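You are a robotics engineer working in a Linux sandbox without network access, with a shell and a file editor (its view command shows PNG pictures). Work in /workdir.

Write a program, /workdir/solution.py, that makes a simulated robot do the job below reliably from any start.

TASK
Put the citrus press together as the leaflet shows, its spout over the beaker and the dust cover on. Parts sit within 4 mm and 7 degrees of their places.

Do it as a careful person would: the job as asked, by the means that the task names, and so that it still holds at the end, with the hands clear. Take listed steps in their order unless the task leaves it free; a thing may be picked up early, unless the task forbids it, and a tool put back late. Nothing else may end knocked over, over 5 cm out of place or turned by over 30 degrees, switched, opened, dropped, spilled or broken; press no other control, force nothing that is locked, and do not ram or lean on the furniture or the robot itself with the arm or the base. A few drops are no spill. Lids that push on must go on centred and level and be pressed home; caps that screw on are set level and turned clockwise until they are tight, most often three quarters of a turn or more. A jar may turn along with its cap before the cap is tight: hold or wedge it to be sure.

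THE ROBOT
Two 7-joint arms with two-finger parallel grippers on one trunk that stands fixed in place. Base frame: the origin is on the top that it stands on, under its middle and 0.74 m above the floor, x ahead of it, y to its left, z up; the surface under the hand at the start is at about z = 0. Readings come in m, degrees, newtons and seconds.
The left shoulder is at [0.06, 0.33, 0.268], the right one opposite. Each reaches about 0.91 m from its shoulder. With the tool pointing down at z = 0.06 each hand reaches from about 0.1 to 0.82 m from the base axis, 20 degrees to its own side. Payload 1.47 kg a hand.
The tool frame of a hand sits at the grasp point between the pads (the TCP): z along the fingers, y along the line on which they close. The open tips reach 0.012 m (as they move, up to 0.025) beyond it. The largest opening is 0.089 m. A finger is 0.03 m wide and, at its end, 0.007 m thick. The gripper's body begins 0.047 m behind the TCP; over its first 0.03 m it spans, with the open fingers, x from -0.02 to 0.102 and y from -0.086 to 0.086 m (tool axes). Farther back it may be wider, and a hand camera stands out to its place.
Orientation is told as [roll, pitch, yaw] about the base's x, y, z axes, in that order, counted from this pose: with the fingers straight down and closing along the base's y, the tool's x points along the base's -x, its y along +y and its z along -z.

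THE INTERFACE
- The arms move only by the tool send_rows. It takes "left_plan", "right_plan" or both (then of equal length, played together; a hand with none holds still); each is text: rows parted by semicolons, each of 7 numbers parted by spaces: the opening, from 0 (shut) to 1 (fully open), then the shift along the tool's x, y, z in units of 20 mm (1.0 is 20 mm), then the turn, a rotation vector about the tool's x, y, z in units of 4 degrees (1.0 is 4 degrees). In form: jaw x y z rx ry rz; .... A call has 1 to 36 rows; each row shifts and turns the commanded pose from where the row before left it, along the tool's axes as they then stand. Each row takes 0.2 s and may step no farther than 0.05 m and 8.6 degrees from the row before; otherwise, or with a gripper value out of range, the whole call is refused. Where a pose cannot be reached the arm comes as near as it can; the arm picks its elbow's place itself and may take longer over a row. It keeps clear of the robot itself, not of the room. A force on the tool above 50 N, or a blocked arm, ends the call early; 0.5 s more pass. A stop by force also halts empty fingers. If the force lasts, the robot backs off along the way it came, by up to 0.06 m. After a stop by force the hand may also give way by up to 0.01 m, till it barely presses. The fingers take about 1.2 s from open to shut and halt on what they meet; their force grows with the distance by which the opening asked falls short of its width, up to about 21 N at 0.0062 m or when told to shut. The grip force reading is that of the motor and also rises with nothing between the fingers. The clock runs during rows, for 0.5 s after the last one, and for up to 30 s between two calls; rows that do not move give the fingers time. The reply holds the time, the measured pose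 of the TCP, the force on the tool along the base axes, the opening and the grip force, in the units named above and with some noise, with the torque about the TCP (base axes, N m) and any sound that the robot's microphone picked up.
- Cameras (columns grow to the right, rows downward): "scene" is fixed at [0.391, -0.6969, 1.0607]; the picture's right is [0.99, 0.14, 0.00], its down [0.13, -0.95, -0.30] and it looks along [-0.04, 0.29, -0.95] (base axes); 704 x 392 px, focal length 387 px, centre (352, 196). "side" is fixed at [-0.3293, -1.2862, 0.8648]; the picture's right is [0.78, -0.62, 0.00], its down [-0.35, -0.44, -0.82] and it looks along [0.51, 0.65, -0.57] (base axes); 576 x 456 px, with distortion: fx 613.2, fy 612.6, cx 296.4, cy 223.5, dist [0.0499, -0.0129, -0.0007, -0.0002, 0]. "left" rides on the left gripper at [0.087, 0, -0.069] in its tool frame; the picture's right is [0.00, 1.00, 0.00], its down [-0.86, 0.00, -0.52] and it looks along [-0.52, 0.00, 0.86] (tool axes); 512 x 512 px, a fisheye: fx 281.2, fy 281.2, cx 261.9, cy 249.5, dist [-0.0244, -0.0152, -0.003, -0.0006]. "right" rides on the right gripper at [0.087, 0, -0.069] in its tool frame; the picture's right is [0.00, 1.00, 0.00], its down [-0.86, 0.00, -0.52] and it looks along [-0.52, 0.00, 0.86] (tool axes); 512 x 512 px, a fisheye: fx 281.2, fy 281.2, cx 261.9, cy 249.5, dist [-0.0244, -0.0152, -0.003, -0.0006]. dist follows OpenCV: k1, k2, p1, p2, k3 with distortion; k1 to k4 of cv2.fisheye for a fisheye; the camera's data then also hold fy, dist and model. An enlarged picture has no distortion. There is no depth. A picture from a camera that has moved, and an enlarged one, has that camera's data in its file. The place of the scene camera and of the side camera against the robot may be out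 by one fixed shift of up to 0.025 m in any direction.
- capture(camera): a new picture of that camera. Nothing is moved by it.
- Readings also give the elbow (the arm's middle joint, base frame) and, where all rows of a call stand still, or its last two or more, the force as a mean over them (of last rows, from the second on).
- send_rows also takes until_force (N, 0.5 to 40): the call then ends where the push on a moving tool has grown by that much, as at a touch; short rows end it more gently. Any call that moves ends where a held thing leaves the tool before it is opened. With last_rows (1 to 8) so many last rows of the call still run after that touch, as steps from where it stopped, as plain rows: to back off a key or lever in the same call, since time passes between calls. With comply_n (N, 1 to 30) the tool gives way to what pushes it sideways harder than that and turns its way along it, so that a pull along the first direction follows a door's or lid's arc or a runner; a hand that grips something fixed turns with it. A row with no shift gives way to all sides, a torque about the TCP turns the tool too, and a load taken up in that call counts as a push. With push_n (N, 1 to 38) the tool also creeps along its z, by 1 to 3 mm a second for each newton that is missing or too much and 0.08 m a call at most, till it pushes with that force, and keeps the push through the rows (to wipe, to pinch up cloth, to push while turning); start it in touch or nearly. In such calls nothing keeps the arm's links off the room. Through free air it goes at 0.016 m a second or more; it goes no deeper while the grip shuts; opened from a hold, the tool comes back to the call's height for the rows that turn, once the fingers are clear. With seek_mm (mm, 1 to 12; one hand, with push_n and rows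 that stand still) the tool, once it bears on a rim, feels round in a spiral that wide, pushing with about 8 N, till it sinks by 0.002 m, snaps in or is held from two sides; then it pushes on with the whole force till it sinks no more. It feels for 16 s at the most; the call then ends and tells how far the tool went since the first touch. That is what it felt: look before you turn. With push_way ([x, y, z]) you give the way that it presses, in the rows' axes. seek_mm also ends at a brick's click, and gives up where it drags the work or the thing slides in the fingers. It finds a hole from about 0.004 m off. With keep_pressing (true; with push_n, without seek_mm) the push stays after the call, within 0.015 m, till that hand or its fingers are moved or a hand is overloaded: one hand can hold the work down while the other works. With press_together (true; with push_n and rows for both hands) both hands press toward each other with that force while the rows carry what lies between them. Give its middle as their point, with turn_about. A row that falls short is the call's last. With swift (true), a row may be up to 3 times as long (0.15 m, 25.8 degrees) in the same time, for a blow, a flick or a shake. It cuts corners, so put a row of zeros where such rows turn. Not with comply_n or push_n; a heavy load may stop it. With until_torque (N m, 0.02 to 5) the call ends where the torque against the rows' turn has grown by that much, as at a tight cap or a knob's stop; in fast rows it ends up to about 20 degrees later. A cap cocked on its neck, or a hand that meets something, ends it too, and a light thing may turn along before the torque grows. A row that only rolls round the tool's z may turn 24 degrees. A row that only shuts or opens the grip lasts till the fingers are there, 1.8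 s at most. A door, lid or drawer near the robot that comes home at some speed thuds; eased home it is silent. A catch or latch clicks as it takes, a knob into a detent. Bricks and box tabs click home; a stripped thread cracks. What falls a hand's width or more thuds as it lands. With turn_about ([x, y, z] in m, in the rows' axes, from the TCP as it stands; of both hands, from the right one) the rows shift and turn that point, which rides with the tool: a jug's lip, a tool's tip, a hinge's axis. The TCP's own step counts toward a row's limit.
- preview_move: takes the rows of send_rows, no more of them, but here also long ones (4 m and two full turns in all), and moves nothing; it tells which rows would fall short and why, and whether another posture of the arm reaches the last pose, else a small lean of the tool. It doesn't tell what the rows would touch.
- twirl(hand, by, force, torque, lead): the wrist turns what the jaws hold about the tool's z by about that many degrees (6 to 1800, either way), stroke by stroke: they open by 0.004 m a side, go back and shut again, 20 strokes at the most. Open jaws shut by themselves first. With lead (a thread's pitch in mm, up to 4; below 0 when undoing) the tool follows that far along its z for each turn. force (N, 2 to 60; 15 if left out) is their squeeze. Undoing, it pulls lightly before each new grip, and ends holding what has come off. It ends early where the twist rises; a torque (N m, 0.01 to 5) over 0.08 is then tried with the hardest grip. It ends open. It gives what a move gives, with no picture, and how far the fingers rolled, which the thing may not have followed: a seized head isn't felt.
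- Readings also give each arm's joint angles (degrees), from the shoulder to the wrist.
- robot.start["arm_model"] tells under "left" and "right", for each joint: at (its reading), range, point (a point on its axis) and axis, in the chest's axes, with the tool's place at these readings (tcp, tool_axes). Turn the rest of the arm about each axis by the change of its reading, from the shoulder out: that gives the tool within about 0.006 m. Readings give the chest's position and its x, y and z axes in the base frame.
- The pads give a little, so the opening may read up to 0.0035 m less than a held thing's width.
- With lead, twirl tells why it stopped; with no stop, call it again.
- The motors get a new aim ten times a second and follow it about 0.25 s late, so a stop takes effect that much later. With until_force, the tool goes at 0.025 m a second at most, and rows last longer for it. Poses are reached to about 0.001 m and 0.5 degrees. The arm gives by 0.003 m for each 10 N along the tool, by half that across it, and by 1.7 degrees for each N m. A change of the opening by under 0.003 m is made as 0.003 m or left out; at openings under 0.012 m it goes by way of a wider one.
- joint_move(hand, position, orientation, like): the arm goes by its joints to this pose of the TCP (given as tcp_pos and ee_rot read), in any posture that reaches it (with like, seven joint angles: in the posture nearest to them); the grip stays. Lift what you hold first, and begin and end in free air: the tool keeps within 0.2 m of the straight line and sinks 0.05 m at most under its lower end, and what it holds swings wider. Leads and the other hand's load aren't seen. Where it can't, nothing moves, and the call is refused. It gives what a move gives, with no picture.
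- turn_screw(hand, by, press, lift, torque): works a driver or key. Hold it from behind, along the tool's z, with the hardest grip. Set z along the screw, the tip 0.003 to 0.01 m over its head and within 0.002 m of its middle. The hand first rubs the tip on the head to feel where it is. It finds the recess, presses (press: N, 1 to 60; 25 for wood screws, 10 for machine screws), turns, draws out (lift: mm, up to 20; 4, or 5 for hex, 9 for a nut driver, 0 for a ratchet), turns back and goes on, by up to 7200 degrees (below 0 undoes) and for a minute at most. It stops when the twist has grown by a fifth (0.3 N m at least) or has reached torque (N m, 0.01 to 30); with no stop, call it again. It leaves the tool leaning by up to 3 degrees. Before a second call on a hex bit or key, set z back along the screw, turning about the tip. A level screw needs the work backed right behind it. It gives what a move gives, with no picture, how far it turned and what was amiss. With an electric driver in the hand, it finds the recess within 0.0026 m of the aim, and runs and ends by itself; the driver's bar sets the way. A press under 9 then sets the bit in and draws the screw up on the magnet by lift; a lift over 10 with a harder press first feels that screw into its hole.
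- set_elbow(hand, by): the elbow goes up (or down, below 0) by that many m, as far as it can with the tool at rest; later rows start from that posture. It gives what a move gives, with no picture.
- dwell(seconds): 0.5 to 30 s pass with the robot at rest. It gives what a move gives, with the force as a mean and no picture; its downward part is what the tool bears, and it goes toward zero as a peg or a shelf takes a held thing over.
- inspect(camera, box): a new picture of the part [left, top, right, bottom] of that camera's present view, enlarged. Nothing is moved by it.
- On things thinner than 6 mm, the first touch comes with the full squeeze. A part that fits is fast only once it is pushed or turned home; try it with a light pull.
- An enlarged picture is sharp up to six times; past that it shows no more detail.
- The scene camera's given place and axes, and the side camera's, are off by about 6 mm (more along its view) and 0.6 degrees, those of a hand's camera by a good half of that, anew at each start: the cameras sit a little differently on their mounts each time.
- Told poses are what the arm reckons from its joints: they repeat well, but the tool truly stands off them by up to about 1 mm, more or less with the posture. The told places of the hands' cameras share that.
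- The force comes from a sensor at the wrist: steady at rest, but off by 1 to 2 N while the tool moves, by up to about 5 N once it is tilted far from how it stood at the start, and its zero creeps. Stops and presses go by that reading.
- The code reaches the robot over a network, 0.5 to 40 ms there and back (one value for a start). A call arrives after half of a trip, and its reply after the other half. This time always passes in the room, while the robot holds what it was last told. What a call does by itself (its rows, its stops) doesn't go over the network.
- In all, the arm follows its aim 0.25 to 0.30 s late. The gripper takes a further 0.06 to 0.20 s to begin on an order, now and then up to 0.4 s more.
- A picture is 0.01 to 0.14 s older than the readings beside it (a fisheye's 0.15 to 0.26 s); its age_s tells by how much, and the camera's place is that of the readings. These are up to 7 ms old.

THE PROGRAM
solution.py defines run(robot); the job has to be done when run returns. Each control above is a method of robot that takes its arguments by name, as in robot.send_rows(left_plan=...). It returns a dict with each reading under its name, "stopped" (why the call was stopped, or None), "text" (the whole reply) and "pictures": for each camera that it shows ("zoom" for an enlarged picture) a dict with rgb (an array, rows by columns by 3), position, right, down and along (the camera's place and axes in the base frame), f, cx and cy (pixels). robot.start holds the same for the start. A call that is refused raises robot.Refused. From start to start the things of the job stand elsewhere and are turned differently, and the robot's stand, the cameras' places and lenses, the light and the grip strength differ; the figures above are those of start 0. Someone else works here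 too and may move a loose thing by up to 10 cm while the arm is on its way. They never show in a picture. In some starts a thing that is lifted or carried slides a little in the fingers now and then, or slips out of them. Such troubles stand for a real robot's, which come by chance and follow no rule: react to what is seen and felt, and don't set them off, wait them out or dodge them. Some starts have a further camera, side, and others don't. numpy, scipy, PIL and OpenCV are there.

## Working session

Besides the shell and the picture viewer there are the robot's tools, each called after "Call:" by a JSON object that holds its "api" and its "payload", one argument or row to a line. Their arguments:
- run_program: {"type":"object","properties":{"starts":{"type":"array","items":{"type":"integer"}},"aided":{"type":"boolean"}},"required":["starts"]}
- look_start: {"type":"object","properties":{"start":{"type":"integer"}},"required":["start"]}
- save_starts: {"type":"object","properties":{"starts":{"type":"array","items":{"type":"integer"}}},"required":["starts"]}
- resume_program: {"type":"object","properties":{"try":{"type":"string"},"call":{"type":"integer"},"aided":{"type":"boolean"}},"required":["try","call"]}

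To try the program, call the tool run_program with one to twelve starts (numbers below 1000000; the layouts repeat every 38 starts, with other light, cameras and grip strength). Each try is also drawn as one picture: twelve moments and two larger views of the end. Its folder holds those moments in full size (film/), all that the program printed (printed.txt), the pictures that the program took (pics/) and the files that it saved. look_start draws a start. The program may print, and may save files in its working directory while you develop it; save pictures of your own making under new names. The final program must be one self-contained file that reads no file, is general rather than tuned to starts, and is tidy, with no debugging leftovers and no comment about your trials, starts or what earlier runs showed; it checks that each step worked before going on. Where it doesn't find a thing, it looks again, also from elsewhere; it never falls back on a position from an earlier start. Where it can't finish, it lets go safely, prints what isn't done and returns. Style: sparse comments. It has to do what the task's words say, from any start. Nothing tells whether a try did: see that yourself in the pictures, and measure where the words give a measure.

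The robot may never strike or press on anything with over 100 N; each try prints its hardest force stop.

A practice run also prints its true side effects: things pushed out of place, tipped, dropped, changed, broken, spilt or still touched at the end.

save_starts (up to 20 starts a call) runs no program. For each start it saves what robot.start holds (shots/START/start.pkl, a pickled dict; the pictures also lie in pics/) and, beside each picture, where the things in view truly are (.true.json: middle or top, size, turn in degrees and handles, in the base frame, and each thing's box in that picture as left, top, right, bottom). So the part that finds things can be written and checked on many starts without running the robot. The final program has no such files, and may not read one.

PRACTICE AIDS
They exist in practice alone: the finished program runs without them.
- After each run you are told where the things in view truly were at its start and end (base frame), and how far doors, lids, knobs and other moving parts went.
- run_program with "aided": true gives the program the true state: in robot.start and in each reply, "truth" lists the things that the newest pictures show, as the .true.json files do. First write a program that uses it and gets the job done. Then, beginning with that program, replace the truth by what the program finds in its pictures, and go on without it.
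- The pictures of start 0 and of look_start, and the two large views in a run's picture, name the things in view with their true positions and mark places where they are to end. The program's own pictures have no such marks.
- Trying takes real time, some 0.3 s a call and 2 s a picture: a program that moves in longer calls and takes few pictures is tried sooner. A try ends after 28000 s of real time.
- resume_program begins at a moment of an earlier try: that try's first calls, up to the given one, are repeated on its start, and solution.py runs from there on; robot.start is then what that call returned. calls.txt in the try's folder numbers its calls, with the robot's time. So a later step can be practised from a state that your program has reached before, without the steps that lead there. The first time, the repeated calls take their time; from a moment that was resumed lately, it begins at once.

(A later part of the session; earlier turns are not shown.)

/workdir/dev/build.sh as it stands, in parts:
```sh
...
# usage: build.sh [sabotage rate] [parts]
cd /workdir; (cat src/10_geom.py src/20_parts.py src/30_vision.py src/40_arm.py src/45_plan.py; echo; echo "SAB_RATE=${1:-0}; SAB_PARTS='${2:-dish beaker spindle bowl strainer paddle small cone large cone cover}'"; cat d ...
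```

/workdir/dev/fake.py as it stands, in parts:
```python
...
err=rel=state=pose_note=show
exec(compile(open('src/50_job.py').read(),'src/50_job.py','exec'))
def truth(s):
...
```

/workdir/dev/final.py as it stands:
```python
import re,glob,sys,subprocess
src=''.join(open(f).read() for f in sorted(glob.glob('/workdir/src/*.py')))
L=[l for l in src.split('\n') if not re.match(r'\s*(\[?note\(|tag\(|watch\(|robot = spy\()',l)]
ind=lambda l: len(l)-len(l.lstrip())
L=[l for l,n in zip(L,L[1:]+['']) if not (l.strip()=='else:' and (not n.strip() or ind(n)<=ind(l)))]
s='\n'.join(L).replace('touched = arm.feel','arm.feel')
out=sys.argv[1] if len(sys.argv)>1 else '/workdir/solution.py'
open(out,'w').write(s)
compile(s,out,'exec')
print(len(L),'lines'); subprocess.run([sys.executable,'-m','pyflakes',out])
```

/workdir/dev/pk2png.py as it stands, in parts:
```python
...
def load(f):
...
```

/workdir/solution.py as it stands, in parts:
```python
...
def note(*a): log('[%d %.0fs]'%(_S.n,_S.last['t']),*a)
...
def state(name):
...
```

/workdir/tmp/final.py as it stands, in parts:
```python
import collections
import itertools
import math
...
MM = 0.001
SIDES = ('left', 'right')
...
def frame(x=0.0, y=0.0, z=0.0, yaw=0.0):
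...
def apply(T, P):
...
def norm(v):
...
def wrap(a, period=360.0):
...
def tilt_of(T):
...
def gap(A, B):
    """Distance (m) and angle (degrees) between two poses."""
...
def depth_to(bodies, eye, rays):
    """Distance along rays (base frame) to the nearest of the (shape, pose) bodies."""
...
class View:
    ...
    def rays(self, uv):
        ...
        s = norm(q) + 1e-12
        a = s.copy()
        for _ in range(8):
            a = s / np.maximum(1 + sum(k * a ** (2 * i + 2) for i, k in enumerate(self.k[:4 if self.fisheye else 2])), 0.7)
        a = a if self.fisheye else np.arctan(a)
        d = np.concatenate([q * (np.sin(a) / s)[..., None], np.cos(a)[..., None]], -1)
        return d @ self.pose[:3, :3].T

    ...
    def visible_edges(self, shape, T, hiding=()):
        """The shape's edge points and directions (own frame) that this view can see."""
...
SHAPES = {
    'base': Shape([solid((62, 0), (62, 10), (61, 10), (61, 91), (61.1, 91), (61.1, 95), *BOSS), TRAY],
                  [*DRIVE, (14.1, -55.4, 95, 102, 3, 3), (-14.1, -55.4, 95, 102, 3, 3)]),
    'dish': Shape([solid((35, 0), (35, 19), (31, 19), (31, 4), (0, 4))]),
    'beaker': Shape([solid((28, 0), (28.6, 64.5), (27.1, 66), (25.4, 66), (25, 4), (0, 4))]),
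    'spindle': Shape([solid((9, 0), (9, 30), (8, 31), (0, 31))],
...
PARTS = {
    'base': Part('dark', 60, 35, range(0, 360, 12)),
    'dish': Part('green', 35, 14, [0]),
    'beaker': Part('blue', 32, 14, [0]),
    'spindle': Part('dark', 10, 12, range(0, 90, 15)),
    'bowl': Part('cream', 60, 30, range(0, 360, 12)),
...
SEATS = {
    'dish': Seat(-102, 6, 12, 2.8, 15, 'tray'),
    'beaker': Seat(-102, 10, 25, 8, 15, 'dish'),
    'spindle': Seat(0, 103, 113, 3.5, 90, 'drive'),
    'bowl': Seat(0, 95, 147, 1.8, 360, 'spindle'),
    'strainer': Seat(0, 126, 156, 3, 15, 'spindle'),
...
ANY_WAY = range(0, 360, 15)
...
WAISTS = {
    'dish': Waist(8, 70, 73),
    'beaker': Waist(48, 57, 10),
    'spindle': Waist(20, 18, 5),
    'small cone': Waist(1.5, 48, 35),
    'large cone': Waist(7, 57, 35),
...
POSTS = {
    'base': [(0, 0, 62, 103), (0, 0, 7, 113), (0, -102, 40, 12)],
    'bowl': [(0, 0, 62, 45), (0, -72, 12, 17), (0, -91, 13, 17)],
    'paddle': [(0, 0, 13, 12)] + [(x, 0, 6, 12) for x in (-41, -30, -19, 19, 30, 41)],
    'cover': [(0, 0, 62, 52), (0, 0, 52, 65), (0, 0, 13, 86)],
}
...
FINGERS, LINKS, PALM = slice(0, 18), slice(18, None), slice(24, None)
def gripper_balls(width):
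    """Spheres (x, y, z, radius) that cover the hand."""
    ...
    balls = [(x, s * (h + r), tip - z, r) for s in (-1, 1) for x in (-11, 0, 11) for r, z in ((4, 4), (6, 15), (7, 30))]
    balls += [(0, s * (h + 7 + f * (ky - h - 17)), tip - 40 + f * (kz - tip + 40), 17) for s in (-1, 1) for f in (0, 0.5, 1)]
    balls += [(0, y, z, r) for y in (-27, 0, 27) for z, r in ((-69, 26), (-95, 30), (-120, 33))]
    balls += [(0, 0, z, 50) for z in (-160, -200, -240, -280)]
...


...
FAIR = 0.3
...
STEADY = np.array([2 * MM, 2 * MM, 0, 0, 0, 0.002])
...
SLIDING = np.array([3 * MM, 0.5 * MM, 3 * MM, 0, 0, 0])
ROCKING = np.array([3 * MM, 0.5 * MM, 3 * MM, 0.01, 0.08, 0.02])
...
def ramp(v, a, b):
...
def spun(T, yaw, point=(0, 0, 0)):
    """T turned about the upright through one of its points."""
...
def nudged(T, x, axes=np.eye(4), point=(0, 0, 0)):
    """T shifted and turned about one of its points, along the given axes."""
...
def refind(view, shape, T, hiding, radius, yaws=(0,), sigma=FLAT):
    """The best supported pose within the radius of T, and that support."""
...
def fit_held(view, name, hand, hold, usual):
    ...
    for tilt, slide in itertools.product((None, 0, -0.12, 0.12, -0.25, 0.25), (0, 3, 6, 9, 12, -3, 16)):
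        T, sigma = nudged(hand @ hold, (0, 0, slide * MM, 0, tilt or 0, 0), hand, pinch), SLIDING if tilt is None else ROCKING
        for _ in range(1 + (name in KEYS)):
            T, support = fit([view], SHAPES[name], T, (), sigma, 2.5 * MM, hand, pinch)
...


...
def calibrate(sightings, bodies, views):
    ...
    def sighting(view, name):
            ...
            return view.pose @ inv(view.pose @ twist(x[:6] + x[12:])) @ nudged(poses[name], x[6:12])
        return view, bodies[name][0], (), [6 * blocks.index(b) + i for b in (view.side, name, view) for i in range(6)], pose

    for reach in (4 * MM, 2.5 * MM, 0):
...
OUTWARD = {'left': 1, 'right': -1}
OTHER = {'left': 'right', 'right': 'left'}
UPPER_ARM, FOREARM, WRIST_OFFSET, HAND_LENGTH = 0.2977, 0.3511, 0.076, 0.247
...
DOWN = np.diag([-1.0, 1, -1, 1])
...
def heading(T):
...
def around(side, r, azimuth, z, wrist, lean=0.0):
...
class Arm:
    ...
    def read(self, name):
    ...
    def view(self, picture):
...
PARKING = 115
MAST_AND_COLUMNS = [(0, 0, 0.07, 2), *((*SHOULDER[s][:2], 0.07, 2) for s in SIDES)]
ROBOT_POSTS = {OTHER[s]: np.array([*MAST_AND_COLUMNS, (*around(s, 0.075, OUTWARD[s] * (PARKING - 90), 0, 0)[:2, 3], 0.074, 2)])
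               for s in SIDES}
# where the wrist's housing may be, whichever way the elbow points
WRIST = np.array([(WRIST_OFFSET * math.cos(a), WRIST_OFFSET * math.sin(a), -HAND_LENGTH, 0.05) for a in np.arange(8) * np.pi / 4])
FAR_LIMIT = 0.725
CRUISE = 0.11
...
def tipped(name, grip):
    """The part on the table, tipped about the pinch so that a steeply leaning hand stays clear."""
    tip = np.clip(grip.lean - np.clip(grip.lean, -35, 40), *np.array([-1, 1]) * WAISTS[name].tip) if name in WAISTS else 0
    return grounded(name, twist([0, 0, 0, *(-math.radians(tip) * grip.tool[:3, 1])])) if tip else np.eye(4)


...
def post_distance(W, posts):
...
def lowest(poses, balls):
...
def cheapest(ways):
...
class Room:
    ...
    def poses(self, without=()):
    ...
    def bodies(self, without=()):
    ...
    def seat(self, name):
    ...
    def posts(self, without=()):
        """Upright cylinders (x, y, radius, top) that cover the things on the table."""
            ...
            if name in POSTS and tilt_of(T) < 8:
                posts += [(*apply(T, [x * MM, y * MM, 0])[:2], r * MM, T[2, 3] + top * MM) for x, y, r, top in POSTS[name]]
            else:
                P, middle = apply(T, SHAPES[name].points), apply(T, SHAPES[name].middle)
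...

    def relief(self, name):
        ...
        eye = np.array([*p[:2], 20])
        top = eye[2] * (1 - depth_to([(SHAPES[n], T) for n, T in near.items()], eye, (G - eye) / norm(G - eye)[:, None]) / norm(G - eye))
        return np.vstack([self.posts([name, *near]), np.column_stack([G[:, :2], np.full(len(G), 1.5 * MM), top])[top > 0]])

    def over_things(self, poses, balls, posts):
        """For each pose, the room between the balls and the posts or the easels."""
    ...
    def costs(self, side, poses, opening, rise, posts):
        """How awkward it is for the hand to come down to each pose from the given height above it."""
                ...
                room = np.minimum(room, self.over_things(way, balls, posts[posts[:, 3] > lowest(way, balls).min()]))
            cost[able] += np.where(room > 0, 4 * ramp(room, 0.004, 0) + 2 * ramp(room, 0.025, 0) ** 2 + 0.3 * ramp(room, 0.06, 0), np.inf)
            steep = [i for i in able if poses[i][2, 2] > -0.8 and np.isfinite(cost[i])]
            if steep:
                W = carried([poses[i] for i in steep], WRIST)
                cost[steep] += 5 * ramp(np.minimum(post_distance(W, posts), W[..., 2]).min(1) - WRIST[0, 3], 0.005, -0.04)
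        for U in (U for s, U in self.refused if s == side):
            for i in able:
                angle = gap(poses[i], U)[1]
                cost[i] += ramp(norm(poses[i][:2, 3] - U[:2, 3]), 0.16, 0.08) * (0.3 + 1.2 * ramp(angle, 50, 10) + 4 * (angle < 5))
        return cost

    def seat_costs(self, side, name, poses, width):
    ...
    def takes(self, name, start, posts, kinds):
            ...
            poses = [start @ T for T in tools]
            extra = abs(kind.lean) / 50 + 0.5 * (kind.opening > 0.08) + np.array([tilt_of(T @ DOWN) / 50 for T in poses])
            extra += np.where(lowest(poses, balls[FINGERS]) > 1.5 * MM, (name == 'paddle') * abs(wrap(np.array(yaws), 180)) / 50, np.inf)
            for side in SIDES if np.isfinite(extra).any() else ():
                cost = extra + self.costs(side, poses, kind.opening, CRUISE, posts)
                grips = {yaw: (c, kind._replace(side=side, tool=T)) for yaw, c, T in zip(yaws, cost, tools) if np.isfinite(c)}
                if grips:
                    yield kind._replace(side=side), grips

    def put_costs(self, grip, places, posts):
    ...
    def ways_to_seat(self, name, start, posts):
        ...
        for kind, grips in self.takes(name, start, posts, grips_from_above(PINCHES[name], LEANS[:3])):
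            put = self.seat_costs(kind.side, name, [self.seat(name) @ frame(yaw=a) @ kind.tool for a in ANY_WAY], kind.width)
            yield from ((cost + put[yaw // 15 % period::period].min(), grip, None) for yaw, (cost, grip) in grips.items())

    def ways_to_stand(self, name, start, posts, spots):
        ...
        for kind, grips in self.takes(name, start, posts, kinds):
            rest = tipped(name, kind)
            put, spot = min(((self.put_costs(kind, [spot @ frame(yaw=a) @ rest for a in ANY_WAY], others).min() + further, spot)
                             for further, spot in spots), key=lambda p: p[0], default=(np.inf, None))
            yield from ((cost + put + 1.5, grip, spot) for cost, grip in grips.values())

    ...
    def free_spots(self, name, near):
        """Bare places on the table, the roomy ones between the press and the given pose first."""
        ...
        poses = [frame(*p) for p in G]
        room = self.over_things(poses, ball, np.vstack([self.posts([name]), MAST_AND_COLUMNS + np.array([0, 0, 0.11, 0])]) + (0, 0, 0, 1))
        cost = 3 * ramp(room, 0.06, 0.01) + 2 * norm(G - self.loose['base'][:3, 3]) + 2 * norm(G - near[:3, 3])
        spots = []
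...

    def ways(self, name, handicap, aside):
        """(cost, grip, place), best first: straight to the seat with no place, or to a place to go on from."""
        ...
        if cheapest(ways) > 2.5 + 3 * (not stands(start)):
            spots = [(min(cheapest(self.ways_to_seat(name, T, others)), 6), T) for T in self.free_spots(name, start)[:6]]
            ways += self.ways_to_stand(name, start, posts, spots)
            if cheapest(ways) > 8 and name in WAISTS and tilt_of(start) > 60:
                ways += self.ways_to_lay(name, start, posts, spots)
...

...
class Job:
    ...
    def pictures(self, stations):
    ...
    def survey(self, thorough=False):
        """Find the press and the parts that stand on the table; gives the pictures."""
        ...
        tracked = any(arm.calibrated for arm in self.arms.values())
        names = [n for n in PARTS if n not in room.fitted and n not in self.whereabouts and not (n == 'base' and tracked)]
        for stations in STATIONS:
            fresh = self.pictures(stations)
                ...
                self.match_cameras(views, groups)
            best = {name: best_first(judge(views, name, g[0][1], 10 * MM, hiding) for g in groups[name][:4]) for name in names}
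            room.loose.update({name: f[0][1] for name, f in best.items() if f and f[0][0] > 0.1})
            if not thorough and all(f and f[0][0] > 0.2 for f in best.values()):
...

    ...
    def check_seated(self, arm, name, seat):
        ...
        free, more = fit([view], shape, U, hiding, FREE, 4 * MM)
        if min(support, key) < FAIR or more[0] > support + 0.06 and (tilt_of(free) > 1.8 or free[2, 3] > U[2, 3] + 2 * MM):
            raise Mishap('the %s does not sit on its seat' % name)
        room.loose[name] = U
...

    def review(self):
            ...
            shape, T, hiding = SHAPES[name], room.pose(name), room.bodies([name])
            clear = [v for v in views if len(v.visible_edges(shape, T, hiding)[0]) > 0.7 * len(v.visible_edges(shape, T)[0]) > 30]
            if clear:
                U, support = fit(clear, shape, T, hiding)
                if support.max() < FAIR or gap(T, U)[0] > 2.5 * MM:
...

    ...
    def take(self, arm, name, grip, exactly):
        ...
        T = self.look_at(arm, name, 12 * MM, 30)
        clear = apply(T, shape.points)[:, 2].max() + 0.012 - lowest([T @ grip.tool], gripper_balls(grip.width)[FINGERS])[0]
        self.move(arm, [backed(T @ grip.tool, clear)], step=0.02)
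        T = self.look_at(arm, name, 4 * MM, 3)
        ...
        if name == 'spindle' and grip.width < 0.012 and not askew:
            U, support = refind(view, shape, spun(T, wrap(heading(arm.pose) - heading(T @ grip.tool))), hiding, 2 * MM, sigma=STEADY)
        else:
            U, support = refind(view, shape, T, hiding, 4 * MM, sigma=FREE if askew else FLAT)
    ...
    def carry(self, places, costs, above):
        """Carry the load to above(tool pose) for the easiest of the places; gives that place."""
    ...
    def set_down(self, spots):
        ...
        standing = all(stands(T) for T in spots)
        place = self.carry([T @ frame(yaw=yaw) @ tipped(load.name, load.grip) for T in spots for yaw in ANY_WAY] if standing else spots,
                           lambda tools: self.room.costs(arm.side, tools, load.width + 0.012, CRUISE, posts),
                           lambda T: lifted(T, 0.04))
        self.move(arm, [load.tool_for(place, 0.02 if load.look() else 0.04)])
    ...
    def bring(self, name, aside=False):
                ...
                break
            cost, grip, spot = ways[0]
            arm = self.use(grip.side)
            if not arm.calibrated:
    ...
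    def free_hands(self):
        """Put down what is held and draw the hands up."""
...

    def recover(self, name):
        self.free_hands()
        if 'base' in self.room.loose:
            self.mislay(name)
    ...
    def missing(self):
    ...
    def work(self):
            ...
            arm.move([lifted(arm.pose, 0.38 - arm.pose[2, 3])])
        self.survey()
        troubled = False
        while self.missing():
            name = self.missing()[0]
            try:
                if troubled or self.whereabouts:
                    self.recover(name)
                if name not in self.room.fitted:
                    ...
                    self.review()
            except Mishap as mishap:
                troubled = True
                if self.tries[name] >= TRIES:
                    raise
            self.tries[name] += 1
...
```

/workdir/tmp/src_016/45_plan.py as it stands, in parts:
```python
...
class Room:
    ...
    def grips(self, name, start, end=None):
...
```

```bash
cd /workdir; cp -r src tmp/src_before_tidy; python3 - <<'E'
def sub(f,a,b):
    s=open(f).read(); assert s.count(a)==1,(f,a,s.count(a)); open(f,'w').write(s.replace(a,b))
G,K,V,A,P,J=['src/'+n for n in ('10_geom.py','20_parts.py','30_vision.py','40_arm.py','45_plan.py','50_job.py')]
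sub(G,"import collections\n",'''"""Puts the citrus press together in the leaflet's order.

The hand cameras find the parts by laying models of them on the edges in the pictures. Each part is gripped, brought
over its seat, lowered by feel and then looked at; what has slipped or been moved is sought again."""

import collections
''')
sub(G,"""        a = s.copy()
        for _ in range(8):
            a = s / np.maximum(1 + sum(k * a ** (2 * i + 2) for i, k in enumerate(self.k[:4 if self.fisheye else 2])), 0.7)
""","""        a, terms = s.copy(), self.k[:4 if self.fisheye else 2]
        for _ in range(8):
            a = s / np.maximum(1 + sum(k * a ** (2 * i + 2) for i, k in enumerate(terms)), 0.7)
""")
sub(K,"""tip - 40 + f * (kz - tip + 40), 17) for s in (-1, 1) for f in (0, 0.5, 1)]""","""tip - 40 + f * (kz - tip + 40), 17)
              for s in (-1, 1) for f in (0, 0.5, 1)]""")
sub(V,"""        T, sigma = nudged(hand @ hold, (0, 0, slide * MM, 0, tilt or 0, 0), hand, pinch), SLIDING if tilt is None else ROCKING
""","""        T = nudged(hand @ hold, (0, 0, slide * MM, 0, tilt or 0, 0), hand, pinch)
        sigma = SLIDING if tilt is None else ROCKING
""")
sub(V,"""        return view, bodies[name][0], (), [6 * blocks.index(b) + i for b in (view.side, name, view) for i in range(6)], pose
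""","""        index = [6 * blocks.index(b) + i for b in (view.side, name, view) for i in range(6)]
        return view, bodies[name][0], (), index, pose
""")
sub(P,"""ROBOT_POSTS = {OTHER[s]: np.array([*MAST_AND_COLUMNS, (*around(s, 0.075, OUTWARD[s] * (PARKING - 90), 0, 0)[:2, 3], 0.074, 2)])
               for s in SIDES}
""","""PARKED_ARM = {s: (*around(s, 0.075, OUTWARD[s] * (PARKING - 90), 0, 0)[:2, 3], 0.074, 2) for s in SIDES}
ROBOT_POSTS = {s: np.array([*MAST_AND_COLUMNS, PARKED_ARM[OTHER[s]]]) for s in SIDES}
""")
sub(P,"""-HAND_LENGTH, 0.05) for a in np.arange(8) * np.pi / 4])""","""-HAND_LENGTH, 0.05)
                  for a in np.arange(8) * np.pi / 4])""")
sub(P,"""    tip = np.clip(grip.lean - np.clip(grip.lean, -35, 40), *np.array([-1, 1]) * WAISTS[name].tip) if name in WAISTS else 0
""","""    most = WAISTS[name].tip if name in WAISTS else 0
    tip = np.clip(grip.lean - np.clip(grip.lean, -35, 40), -most, most)
""")
sub(P,"""r * MM, T[2, 3] + top * MM) for x, y, r, top in POSTS[name]]""","""r * MM, T[2, 3] + top * MM)
                          for x, y, r, top in POSTS[name]]""")
sub(P,"""        top = eye[2] * (1 - depth_to([(SHAPES[n], T) for n, T in near.items()], eye, (G - eye) / norm(G - eye)[:, None]) / norm(G - eye))
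        return np.vstack([self.posts([name, *near]), np.column_stack([G[:, :2], np.full(len(G), 1.5 * MM), top])[top > 0]])
""","""        far = norm(G - eye)
        top = eye[2] * (1 - depth_to([(SHAPES[n], T) for n, T in near.items()], eye, (G - eye) / far[:, None]) / far)
        thin = np.column_stack([G[:, :2], np.full(len(G), 1.5 * MM), top])
        return np.vstack([self.posts([name, *near]), thin[top > 0]])
""")
sub(P,"""            cost[able] += np.where(room > 0, 4 * ramp(room, 0.004, 0) + 2 * ramp(room, 0.025, 0) ** 2 + 0.3 * ramp(room, 0.06, 0), np.inf)
""","""            cramped = 4 * ramp(room, 0.004, 0) + 2 * ramp(room, 0.025, 0) ** 2 + 0.3 * ramp(room, 0.06, 0)
            cost[able] += np.where(room > 0, cramped, np.inf)
""")
sub(P,"""                cost[steep] += 5 * ramp(np.minimum(post_distance(W, posts), W[..., 2]).min(1) - WRIST[0, 3], 0.005, -0.04)
""","""                room = (np.minimum(post_distance(W, posts), W[..., 2]) - WRIST[:, 3]).min(1)
                cost[steep] += 5 * ramp(room, 0.005, -0.04)
""")
sub(P,"""                angle = gap(poses[i], U)[1]
                cost[i] += ramp(norm(poses[i][:2, 3] - U[:2, 3]), 0.16, 0.08) * (0.3 + 1.2 * ramp(angle, 50, 10) + 4 * (angle < 5))
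""","""                near, angle = ramp(norm(poses[i][:2, 3] - U[:2, 3]), 0.16, 0.08), gap(poses[i], U)[1]
                cost[i] += near * (0.3 + 1.2 * ramp(angle, 50, 10) + 4 * (angle < 5))
""")
sub(P,"""            extra = abs(kind.lean) / 50 + 0.5 * (kind.opening > 0.08) + np.array([tilt_of(T @ DOWN) / 50 for T in poses])
            extra += np.where(lowest(poses, balls[FINGERS]) > 1.5 * MM, (name == 'paddle') * abs(wrap(np.array(yaws), 180)) / 50, np.inf)
""","""            slant = abs(kind.lean) + np.array([tilt_of(T @ DOWN) for T in poses])
            askew = (name == 'paddle') * abs(wrap(np.array(yaws), 180))
            clear = lowest(poses, balls[FINGERS]) > 1.5 * MM
            extra = np.where(clear, (slant + askew) / 50 + 0.5 * (kind.opening > 0.08), np.inf)
""")
sub(P,"""                grips = {yaw: (c, kind._replace(side=side, tool=T)) for yaw, c, T in zip(yaws, cost, tools) if np.isfinite(c)}
""","""                grips = {yaw: (c, kind._replace(side=side, tool=T))
                         for yaw, c, T in zip(yaws, cost, tools) if np.isfinite(c)}
""")
sub(P,"""            put = self.seat_costs(kind.side, name, [self.seat(name) @ frame(yaw=a) @ kind.tool for a in ANY_WAY], kind.width)
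            yield from ((cost + put[yaw // 15 % period::period].min(), grip, None) for yaw, (cost, grip) in grips.items())
""","""            tools = [self.seat(name) @ frame(yaw=a) @ kind.tool for a in ANY_WAY]
            put = self.seat_costs(kind.side, name, tools, kind.width)
            for yaw, (cost, grip) in grips.items():
                yield cost + put[yaw // 15 % period::period].min(), grip, None
""")
sub(P,"""            rest = tipped(name, kind)
            put, spot = min(((self.put_costs(kind, [spot @ frame(yaw=a) @ rest for a in ANY_WAY], others).min() + further, spot)
""","""            rests = frame_turns @ tipped(name, kind)
            put, spot = min(((self.put_costs(kind, spot @ rests, others).min() + further, spot)
""".replace("frame_turns","np.array([frame(yaw=a) for a in ANY_WAY])"))
sub(P,"""        room = self.over_things(poses, ball, np.vstack([self.posts([name]), MAST_AND_COLUMNS + np.array([0, 0, 0.11, 0])]) + (0, 0, 0, 1))
""","""        posts = np.vstack([self.posts([name]), np.add(MAST_AND_COLUMNS, (0, 0, 0.11, 0))])
        room = self.over_things(poses, ball, posts + (0, 0, 0, 1))
""")
sub(P,"""            spots = [(min(cheapest(self.ways_to_seat(name, T, others)), 6), T) for T in self.free_spots(name, start)[:6]]
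""","""            spots = [(min(cheapest(self.ways_to_seat(name, T, others)), 6), T)
                     for T in self.free_spots(name, start)[:6]]
""")
sub(J,"""        names = [n for n in PARTS if n not in room.fitted and n not in self.whereabouts and not (n == 'base' and tracked)]
""","""        names = [n for n in (SEATS if tracked else PARTS) if n not in room.fitted and n not in self.whereabouts]
""")
sub(J,"""10 * MM, hiding) for g in groups[name][:4]) for name in names}""","""10 * MM, hiding) for g in groups[name][:4])
                    for name in names}""")
sub(J,"""        if min(support, key) < FAIR or more[0] > support + 0.06 and (tilt_of(free) > 1.8 or free[2, 3] > U[2, 3] + 2 * MM):
""","""        perched = more[0] > support + 0.06 and (tilt_of(free) > 1.8 or free[2, 3] > U[2, 3] + 2 * MM)
        if min(support, key) < FAIR or perched:
""")
sub(J,"""            clear = [v for v in views if len(v.visible_edges(shape, T, hiding)[0]) > 0.7 * len(v.visible_edges(shape, T)[0]) > 30]
""","""            clear = [v for v in views
                     if len(v.visible_edges(shape, T, hiding)[0]) > 0.7 * len(v.visible_edges(shape, T)[0]) > 30]
""")
sub(J,"""        clear = apply(T, shape.points)[:, 2].max() + 0.012 - lowest([T @ grip.tool], gripper_balls(grip.width)[FINGERS])[0]
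""","""        tips = lowest([T @ grip.tool], gripper_balls(grip.width)[FINGERS])[0]
        clear = apply(T, shape.points)[:, 2].max() + 0.012 - tips
""")
sub(J,"""            U, support = refind(view, shape, spun(T, wrap(heading(arm.pose) - heading(T @ grip.tool))), hiding, 2 * MM, sigma=STEADY)
""","""            squared = spun(T, wrap(heading(arm.pose) - heading(T @ grip.tool)))
            U, support = refind(view, shape, squared, hiding, 2 * MM, sigma=STEADY)
""")
sub(J,"""        place = self.carry([T @ frame(yaw=yaw) @ tipped(load.name, load.grip) for T in spots for yaw in ANY_WAY] if standing else spots,
                           lambda tools: self.room.costs(arm.side, tools, load.width + 0.012, CRUISE, posts),
""","""        if standing:
            spots = [T @ frame(yaw=yaw) @ tipped(load.name, load.grip) for T in spots for yaw in ANY_WAY]
        place = self.carry(spots, lambda tools: self.room.costs(arm.side, tools, load.width + 0.012, CRUISE, posts),
""")
E
cat > dev/lint.py <<'E'
import ast,sys,collections,builtins,symtable
src=open(sys.argv[1]).read(); t=ast.parse(src)
loads=collections.Counter(n.id for n in ast.walk(t) if isinstance(n,ast.Name) and isinstance(n.ctx,ast.Load))
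attrs=collections.Counter(n.attr for n in ast.walk(t) if isinstance(n,ast.Attribute) and isinstance(n.ctx,ast.Load))
st=symtable.symtable(src,'f','exec'); top={s.get_name() for s in st.get_symbols() if s.is_assigned() or s.is_imported() or s.is_namespace()}
for n in top:
    if not loads[n] and n not in('run','__doc__'): print('unused global',n)
def walk(s):
    for y in s.get_symbols():
        if y.is_global() and y.is_referenced() and y.get_name() not in top and not hasattr(builtins,y.get_name()): print('UNDEFINED',y.get_name(),s.get_name())
    for c in s.get_children(): walk(c)
walk(st)
for f in ast.walk(t):
    if isinstance(f,ast.ClassDef):
        for m in f.body:
            if isinstance(m,ast.FunctionDef) and not attrs[m.name] and m.name[0]!='_': print('unused method',f.name,m.name)
    if isinstance(f,ast.FunctionDef):
        ld={n.id for n in ast.walk(f) if isinstance(n,ast.Name) and isinstance(n.ctx,ast.Load)}
        for v in {n.id for n in ast.walk(f) if isinstance(n,ast.Name) and isinstance(n.ctx,ast.Store)}|{a.arg for a in f.args.args}:
            if v not in ld and v not in('_','self'): print('unused local',f.name,v)
for n in ast.walk(t):
    if isinstance(n,ast.Attribute) and isinstance(n.ctx,ast.Store) and not attrs[n.attr]: print('unused attr',n.attr)
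for i,l in enumerate(src.split('\n'),1):
    if len(l)>120: print('long',i,len(l))
E
sed -i "s/subprocess.run(.*/subprocess.run([sys.executable,'\/workdir\/dev\/lint.py',out])/" dev/final.py; python3 dev/final.py tmp/final.py; dev/build.sh;  timeout 500 python3 dev/e11.py | cut -c1-170 | head -8; grep -n "#" tmp/final.py; grep -n -i -E "note|spy|tag\(|truth|pickle|open\(|print" tmp/final.py
```

```text
unused local bring cost
1885 lines
2001 solution.py
beaker 90 0 1s {'65': 3.7, '55': 3.8, '75': 3.8, '45': 4.1}
beaker 90 90 3s {'65': 3.8, '-45': 3.8, '55': 3.9, '75': 3.9, '-55': 3.9, '-65': 4.1, '45': 4.2}
beaker 90 180 1s {'75': 6.0, '-65': 7.0, '-55': 7.1, '65': 7.7, '-45': 7.8}
spindle 90 0 0s {'55': 3.9, '45': 9.8}
spindle 90 90 1s {'55': 4.0, '-45': 4.4, '45': 9.9}
spindle 90 180 3s {'lay-90': 6.2, 'lay-66': 7.2, 'lay-114': 7.2, 'lay90': 9.5}
small cone 114 0 1s {'85': 4.3, '75': 4.4}
small cone 114 90 2s {'85': 4.4, '-65': 4.4, '75': 4.5, '-75': 4.8, '-55': 5.2}
19:# ---------------------------------------------------------------- poses
83:# ---------------------------------------------------------------- shapes
215:# ---------------------------------------------------------------- pictures
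336:# ---------------------------------------------------------------- the kit (mm)
364:# what shows a part's turn, and the body that may hide it
370:# colour, the radius of its patch, how far the patch's middle may lie off, turns to try
385:# In the leaflet's order: y and z of the seat on the base, the height where the part first meets it, how far short
386:# of it a touch still means that it is in, the part's symmetry, and what shows where the seat is.
400:# the pinch's distance from the axis, its width, the lowest place for the fingertips, the hand's turns, and how much
401:# wider the fingers come down
415:# good enough only for moving a part to another spot
421:# For a part that has fallen over: the height and width of its waist, and how far it may be tipped when it is let go.
432:# upright posts (x, y, radius, top) that cover the parts that one post fits badly
445:# ---------------------------------------------------------------- the gripper
480:# ---------------------------------------------------------------- seeing
499:# red and blue against green, brightness (all as logs against the table) and texture
869:# ---------------------------------------------------------------- the arms
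1062:# ---------------------------------------------------------------- planning
1068:# where the wrist's housing may be, whichever way the elbow points
1343:# ---------------------------------------------------------------- the job
1347:# where the hands look over the table from: distance and direction from the shoulder, and lean
1349:# the turns at which to try a part that does not go on, and the further turn to the middle of its play
1402:    # ------------------------------------------------------------ getting about
1464:    # ------------------------------------------------------------ looking
1655:    # ------------------------------------------------------------ handling
1800:    # ------------------------------------------------------------ setting things right
1880:        print('Stopped: %s. Not in place: %s.' % (mishap, ', '.join(job.missing())))
1884:        print('The hands could not be drawn clear: %s.' % mishap)
```

```bash
cd /workdir; python3 - <<'E'
def sub(f,a,b):
    s=open(f).read(); assert s.count(a)==1,(f,a,s.count(a)); open(f,'w').write(s.replace(a,b))
J='src/50_job.py'
sub(J,"""            cost, grip, spot = ways[0]
            note('WAY', name, round(cost, 1),""","""            _, grip, spot = ways[0]
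            note('WAY', name, round(ways[0][0], 1),""")
sub(J,"""        self.survey()
        troubled = False
        while self.missing():""","""        unsure = True
        while self.missing():""")
sub(J,"if troubled or self.whereabouts:","if unsure or self.whereabouts:")
sub(J,"                troubled = False\n","                unsure = False\n")
sub(J,"""            except Mishap as mishap:
                note('MISHAP', mishap, state(name))
                troubled = True
""","""            except (Mishap, ValueError):
                note('MISHAP', repr(__import__('sys').exc_info()[1]), state(name))
                unsure = True
""")
sub(J,"""    except Mishap as mishap:
        note('FAILED', mishap)""","""    except (Mishap, ValueError) as mishap:
        note('FAILED', mishap)""")
sub(J,"""    def recover(self, name):
        self.free_hands()
""","""    def take_stock(self, name):
        \"\"\"With empty hands, find the parts anew, the named one wherever it may lie.\"\"\"
        self.free_hands()
""")
sub(J,"self.recover(name)","self.take_stock(name)")
E
python3 dev/final.py; sed -n '/def step/,$p' solution.py
cat > dev/judge.py <<'E'
# paste-free judge: reads "truly, at the end" lines from a text file
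import sys,re,numpy as np
SE={'drip dish':(-102,15.5,0),'juice beaker':(-102,43,0),'drive spindle':(0,129.5,90),'spouted juice bowl':(-19,117.5,360),'pulp strainer':(0,141,0),'pulp paddle':(0,140,180),'small reamer cone':(0,165,90),'large reamer cone':(0,173,0),'dust cover':(0,183,0)}
for l in sys.stdin:
    P={n.strip():(np.array([float(x),float(y),float(z)])*1e3,float(a)) for n,x,y,z,a in re.findall(r'([a-z][a-z ]+) middle \[(\S+), (\S+), (\S+)\], turned (\S+) deg',l)}
    if 'citrus press base' not in P: continue
    b,A=P['citrus press base']; c,s=np.cos(np.radians(A)),np.sin(np.radians(A)); o=[]
    for n,(y,z,per) in SE.items():
        if n not in P: o.append(n+' ?'); continue
        p,a=P[n]; want=np.array([b[0]-s*(y+40),b[1]+c*(y+40),z]); d=np.linalg.norm(p-want); w=(a-A+per/2)%per-per/2 if per else 0
        o.append('%s %.1f%s%s'%(n.split()[-1],d,'/%d°'%w if per else '','!!' if d>4 or abs(w)>7 else ''))
    print(l[:l.index(':')][:12],', '.join(o))
E
```

```text
1885 lines
    def step(self, name):
        """Fit the next part; parts that should have come after it are taken off first."""
        room = self.room
        if name not in room.loose:
            raise Mishap('the %s was not found' % name)
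        later = [n for n in SEATS if n in room.fitted][list(SEATS).index(name):]
        if later:
            room.loose[later[-1]] = room.loose['base'] @ room.fitted.pop(later[-1])
        self.bring(later[-1] if later else name, aside=bool(later))

    def missing(self):
        return [name for name in SEATS if name not in self.room.fitted]

    def work(self):
        for arm in self.arms.values():
            arm.move([lifted(arm.pose, 0.38 - arm.pose[2, 3])])
        unsure = True
        while self.missing():
            name = self.missing()[0]
            try:
                if unsure or self.whereabouts:
                    self.take_stock(name)
                if name not in self.room.fitted:
                    self.step(name)
                unsure = False
                if not self.missing():
                    self.review()
            except (Mishap, ValueError):
                unsure = True
                if self.tries[name] >= TRIES:
                    raise
            self.tries[name] += 1
            if self.tries[name] > 2 * TRIES:
                raise Mishap('the %s does not stay in its place' % name)


def run(robot):
    job = Job(robot)
    try:
        job.work()
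    except (Mishap, ValueError) as mishap:
        print('Stopped: %s. Not in place: %s.' % (mishap, ', '.join(job.missing())))
    try:
        job.free_hands()
    except Mishap as mishap:
        print('The hands could not be drawn clear: %s.' % mishap)
```

Call:
{"api": "run_program", "payload": {
  "starts": [82,54]
}}

```text
start 82: the program ran to its end; ended at 509 s after 314 calls; force stops 0; side effects: none; picture: runs/024_start82/film.png
truly, at the start (base frame, m): citrus press base middle [0.438, -0.089, 0.057], turned -179.0 degrees; drip dish middle [0.356, 0.083, 0.01], turned 9.0 degrees; juice beaker middle [0.275, -0.087, 0.033], turned -58.0 degrees; drive spindle middle [0.314, 0.201, 0.027], turned 25.0 degrees; spouted juice bowl middle [0.539, 0.194, 0.023], turned -79.0 degrees; pulp strainer middle [0.285, 0.299, 0.015], turned -84.0 degrees; pulp paddle middle [0.187, 0.099, 0.006], turned -134.0 degrees; small reamer cone middle [0.282, -0.204, 0.019], turned 132.0 degrees; large reamer cone middle [0.41, -0.271, 0.024], turned -74.0 degrees; dust cover middle [0.129, -0.105, 0.043], turned -85.0 degrees; leaflet middle [0.63, -0.326, 0.133], turned -87.0 degrees; oregano pot middle [0.425, 0.43, 0.043], turned -85.0 degrees; paprika pot middle [0.335, 0.43, 0.043], turned -82.0 degrees
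truly, at the end (base frame, m): citrus press base middle [0.438, -0.089, 0.057], turned -179.0 degrees; drip dish middle [0.437, -0.027, 0.016], turned -97.0 degrees; juice beaker middle [0.438, -0.025, 0.043], turned 2.0 degrees; spouted juice bowl middle [0.439, -0.11, 0.118], turned -177.0 degrees; pulp strainer middle [0.438, -0.128, 0.141], turned 156.0 degrees; pulp paddle middle [0.439, -0.128, 0.14], turned -179.0 degrees; small reamer cone middle [0.44, -0.129, 0.165], turned 88.0 degrees; large reamer cone middle [0.44, -0.129, 0.173], turned -133.0 degrees; dust cover middle [0.439, -0.129, 0.183], turned -69.0 degrees; brown mailer front wall middle [0.02, -0.8, 0.002], turned to 0.0 degrees (shut 90.0, open 0.0); brown mailer right front ear middle [0.021, -0.909, 0.002], turned to -0.0 degrees (shut 90.0, open 0.0); leaflet middle [0.63, -0.326, 0.133], turned -87.0 degrees; brown mailer left front ear middle [0.021, -0.691, 0.002], turned to -0.0 degrees (shut 90.0, open 0.0); brown mailer middle [0.103, -0.8, 0.002], turned -90.0 degrees
truly, parts that move: brown mailer front wall turns from 90 (shut) to 0 (open) degrees: 0 at the start, 0 to 0 on the way, 0 at the end; brown mailer right front ear turns from 90 (shut) to 0 (open) degrees: -0 at the start, -0 to -0 on the way, -0 at the end; brown mailer left front ear turns from 90 (shut) to 0 (open) degrees: -0 at the start, -0 to -0 on the way, -0 at the end; brown mailer left back ear turns from 90 (shut) to 0 (open) degrees: 0 at the start, 0 to 0 on the way, 0 at the end; brown mailer left inner wall turns from 90 (shut) to 0 (open) degrees: 0 at the start, 0 to 0 on the way, 0 at the end; brown mailer left lid wing turns from 90 (shut) to 0 (open) degrees: 0 at the start, 0 to 0 on the way,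 0 at the end; brown mailer left wall top turns from 90 (shut) to 0 (open) degrees: 0 at the start, 0 to 0 on the way, 0 at the end; brown mailer left outer wall turns from 90 (shut) to 0 (open) degrees: -0 at the start, -0 to -0 on the way, -0 at the end

start 54: the program ran to its end; ended at 692 s after 428 calls; force stops 0; side effects: none; picture: runs/024_start54/film.png
truly, at the start (base frame, m): citrus press base middle [0.383, -0.3, 0.057], turned -73.0 degrees; drip dish middle [0.174, -0.329, 0.01], turned -23.0 degrees; juice beaker middle [0.345, -0.605, 0.033], turned 167.0 degrees; drive spindle middle [0.201, -0.641, 0.027], turned 41.0 degrees; spouted juice bowl middle [0.374, -0.083, 0.023], turned -43.0 degrees; pulp strainer middle [0.136, -0.093, 0.015], turned 175.0 degrees; pulp paddle middle [0.322, -0.706, 0.006], turned -97.0 degrees; small reamer cone middle [0.216, -0.445, 0.019], turned -62.0 degrees; large reamer cone middle [0.183, -0.536, 0.024], turned -100.0 degrees; dust cover middle [0.384, -0.48, 0.043], turned -88.0 degrees; oregano pot middle [0.375, 0.08, 0.043], turned -85.0 degrees; paprika pot middle [0.285, 0.08, 0.043], turned -82.0 degrees; turmeric pot middle [0.39, 0.165, 0.043], turned -102.0 degrees; pepper pot middle [0.3, 0.165, 0.043], turned -76.0 degrees; juniper pot middle [0.21, 0.165, 0.043], turned -93.0 degrees; terracotta sample middle [0.18, -0.95, 0.008], turned -85.0 degrees
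truly, at the end (base frame, m): citrus press base middle [0.383, -0.3, 0.057], turned -73.0 degrees; drip dish middle [0.324, -0.319, 0.016], turned -84.0 degrees; juice beaker middle [0.326, -0.319, 0.043], turned -86.0 degrees; drive spindle middle [0.422, -0.288, 0.129], turned 107.0 degrees; spouted juice bowl middle [0.404, -0.293, 0.118], turned -73.0 degrees; pulp strainer middle [0.422, -0.288, 0.141], turned 72.0 degrees; pulp paddle middle [0.422, -0.289, 0.14], turned 107.0 degrees; small reamer cone middle [0.422, -0.288, 0.165], turned 17.0 degrees; large reamer cone middle [0.422, -0.288, 0.173], turned 23.0 degrees; dust cover middle [0.424, -0.288, 0.183], turned -56.0 degrees
truly, parts that move: brown mailer left front ear turns from 90 (shut) to 0 (open) degrees: -0 at the start, -0 to -0 on the way, -0 at the end; brown mailer left inner wall turns from 90 (shut) to 0 (open) degrees: 0 at the start, 0 to 0 on the way, 0 at the end; brown mailer left wall top turns from 90 (shut) to 0 (open) degrees: 0 at the start, 0 to 0 on the way, 0 at the end; brown mailer left back ear turns from 90 (shut) to 0 (open) degrees: 0 at the start, 0 to 0 on the way, 0 at the end; brown mailer left lid wing turns from 90 (shut) to 0 (open) degrees: 0 at the start, 0 to 0 on the way, 0 at the end; brown mailer tuck flap turns from 90 (shut) to 0 (open) degrees: -0 at the start, -0 to -0 on the way, -0 at the end
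```

```bash
cd /workdir; ls runs/024_start82 runs/024_start82/pics | head -20; cat runs/024_start*/printed.txt; python3 dev/judge.py <<'E'
82: citrus press base middle [0.438, -0.089, 0.057], turned -179.0 degrees; drip dish middle [0.437, -0.027, 0.016], turned -97.0 degrees; juice beaker middle [0.438, -0.025, 0.043], turned 2.0 degrees; spouted juice bowl middle [0.439, -0.11, 0.118], turned -177.0 degrees; pulp strainer middle [0.438, -0.128, 0.141], turned 156.0 degrees; pulp paddle middle [0.439, -0.128, 0.14], turned -179.0 degrees; small reamer cone middle [0.44, -0.129, 0.165], turned 88.0 degrees; large reamer cone middle [0.44, -0.129, 0.173], turned -133.0 degrees; dust cover middle [0.439, -0.129, 0.183], turned -69.0 degrees
54: citrus press base middle [0.383, -0.3, 0.057], turned -73.0 degrees; drip dish middle [0.324, -0.319, 0.016], turned -84.0 degrees; juice beaker middle [0.326, -0.319, 0.043], turned -86.0 degrees; drive spindle middle [0.422, -0.288, 0.129], turned 107.0 degrees; spouted juice bowl middle [0.404, -0.293, 0.118], turned -73.0 degrees; pulp strainer middle [0.422, -0.288, 0.141], turned 72.0 degrees; pulp paddle middle [0.422, -0.289, 0.14], turned 107.0 degrees; small reamer cone middle [0.422, -0.288, 0.165], turned 17.0 degrees; large reamer cone middle [0.422, -0.288, 0.173], turned 23.0 degrees; dust cover middle [0.424, -0.288, 0.183], turned -56.0 degrees
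E
```

```text
runs/024_start82:
calls.txt
film
film.png
pics
printed.txt
solution.py

runs/024_start82/pics:
000_left.json
000_left.png
000_right.json
000_right.png
000_scene.json
000_scene.png
000_side.json
000_side.png
001_left.json
001_left.png
002_right.json
82 dish 0.5, beaker 2.3, drive spindle ?, bowl 0.8/2°, strainer 1.2, paddle 1.0/0°, cone 1.3/-3°, cone 1.3, cover 0.3
54 dish 1.0, beaker 2.5, spindle 0.9/0°, bowl 1.4/0°, strainer 0.8, paddle 1.0/0°, cone 0.8/0°, cone 0.8, cover 2.8
```

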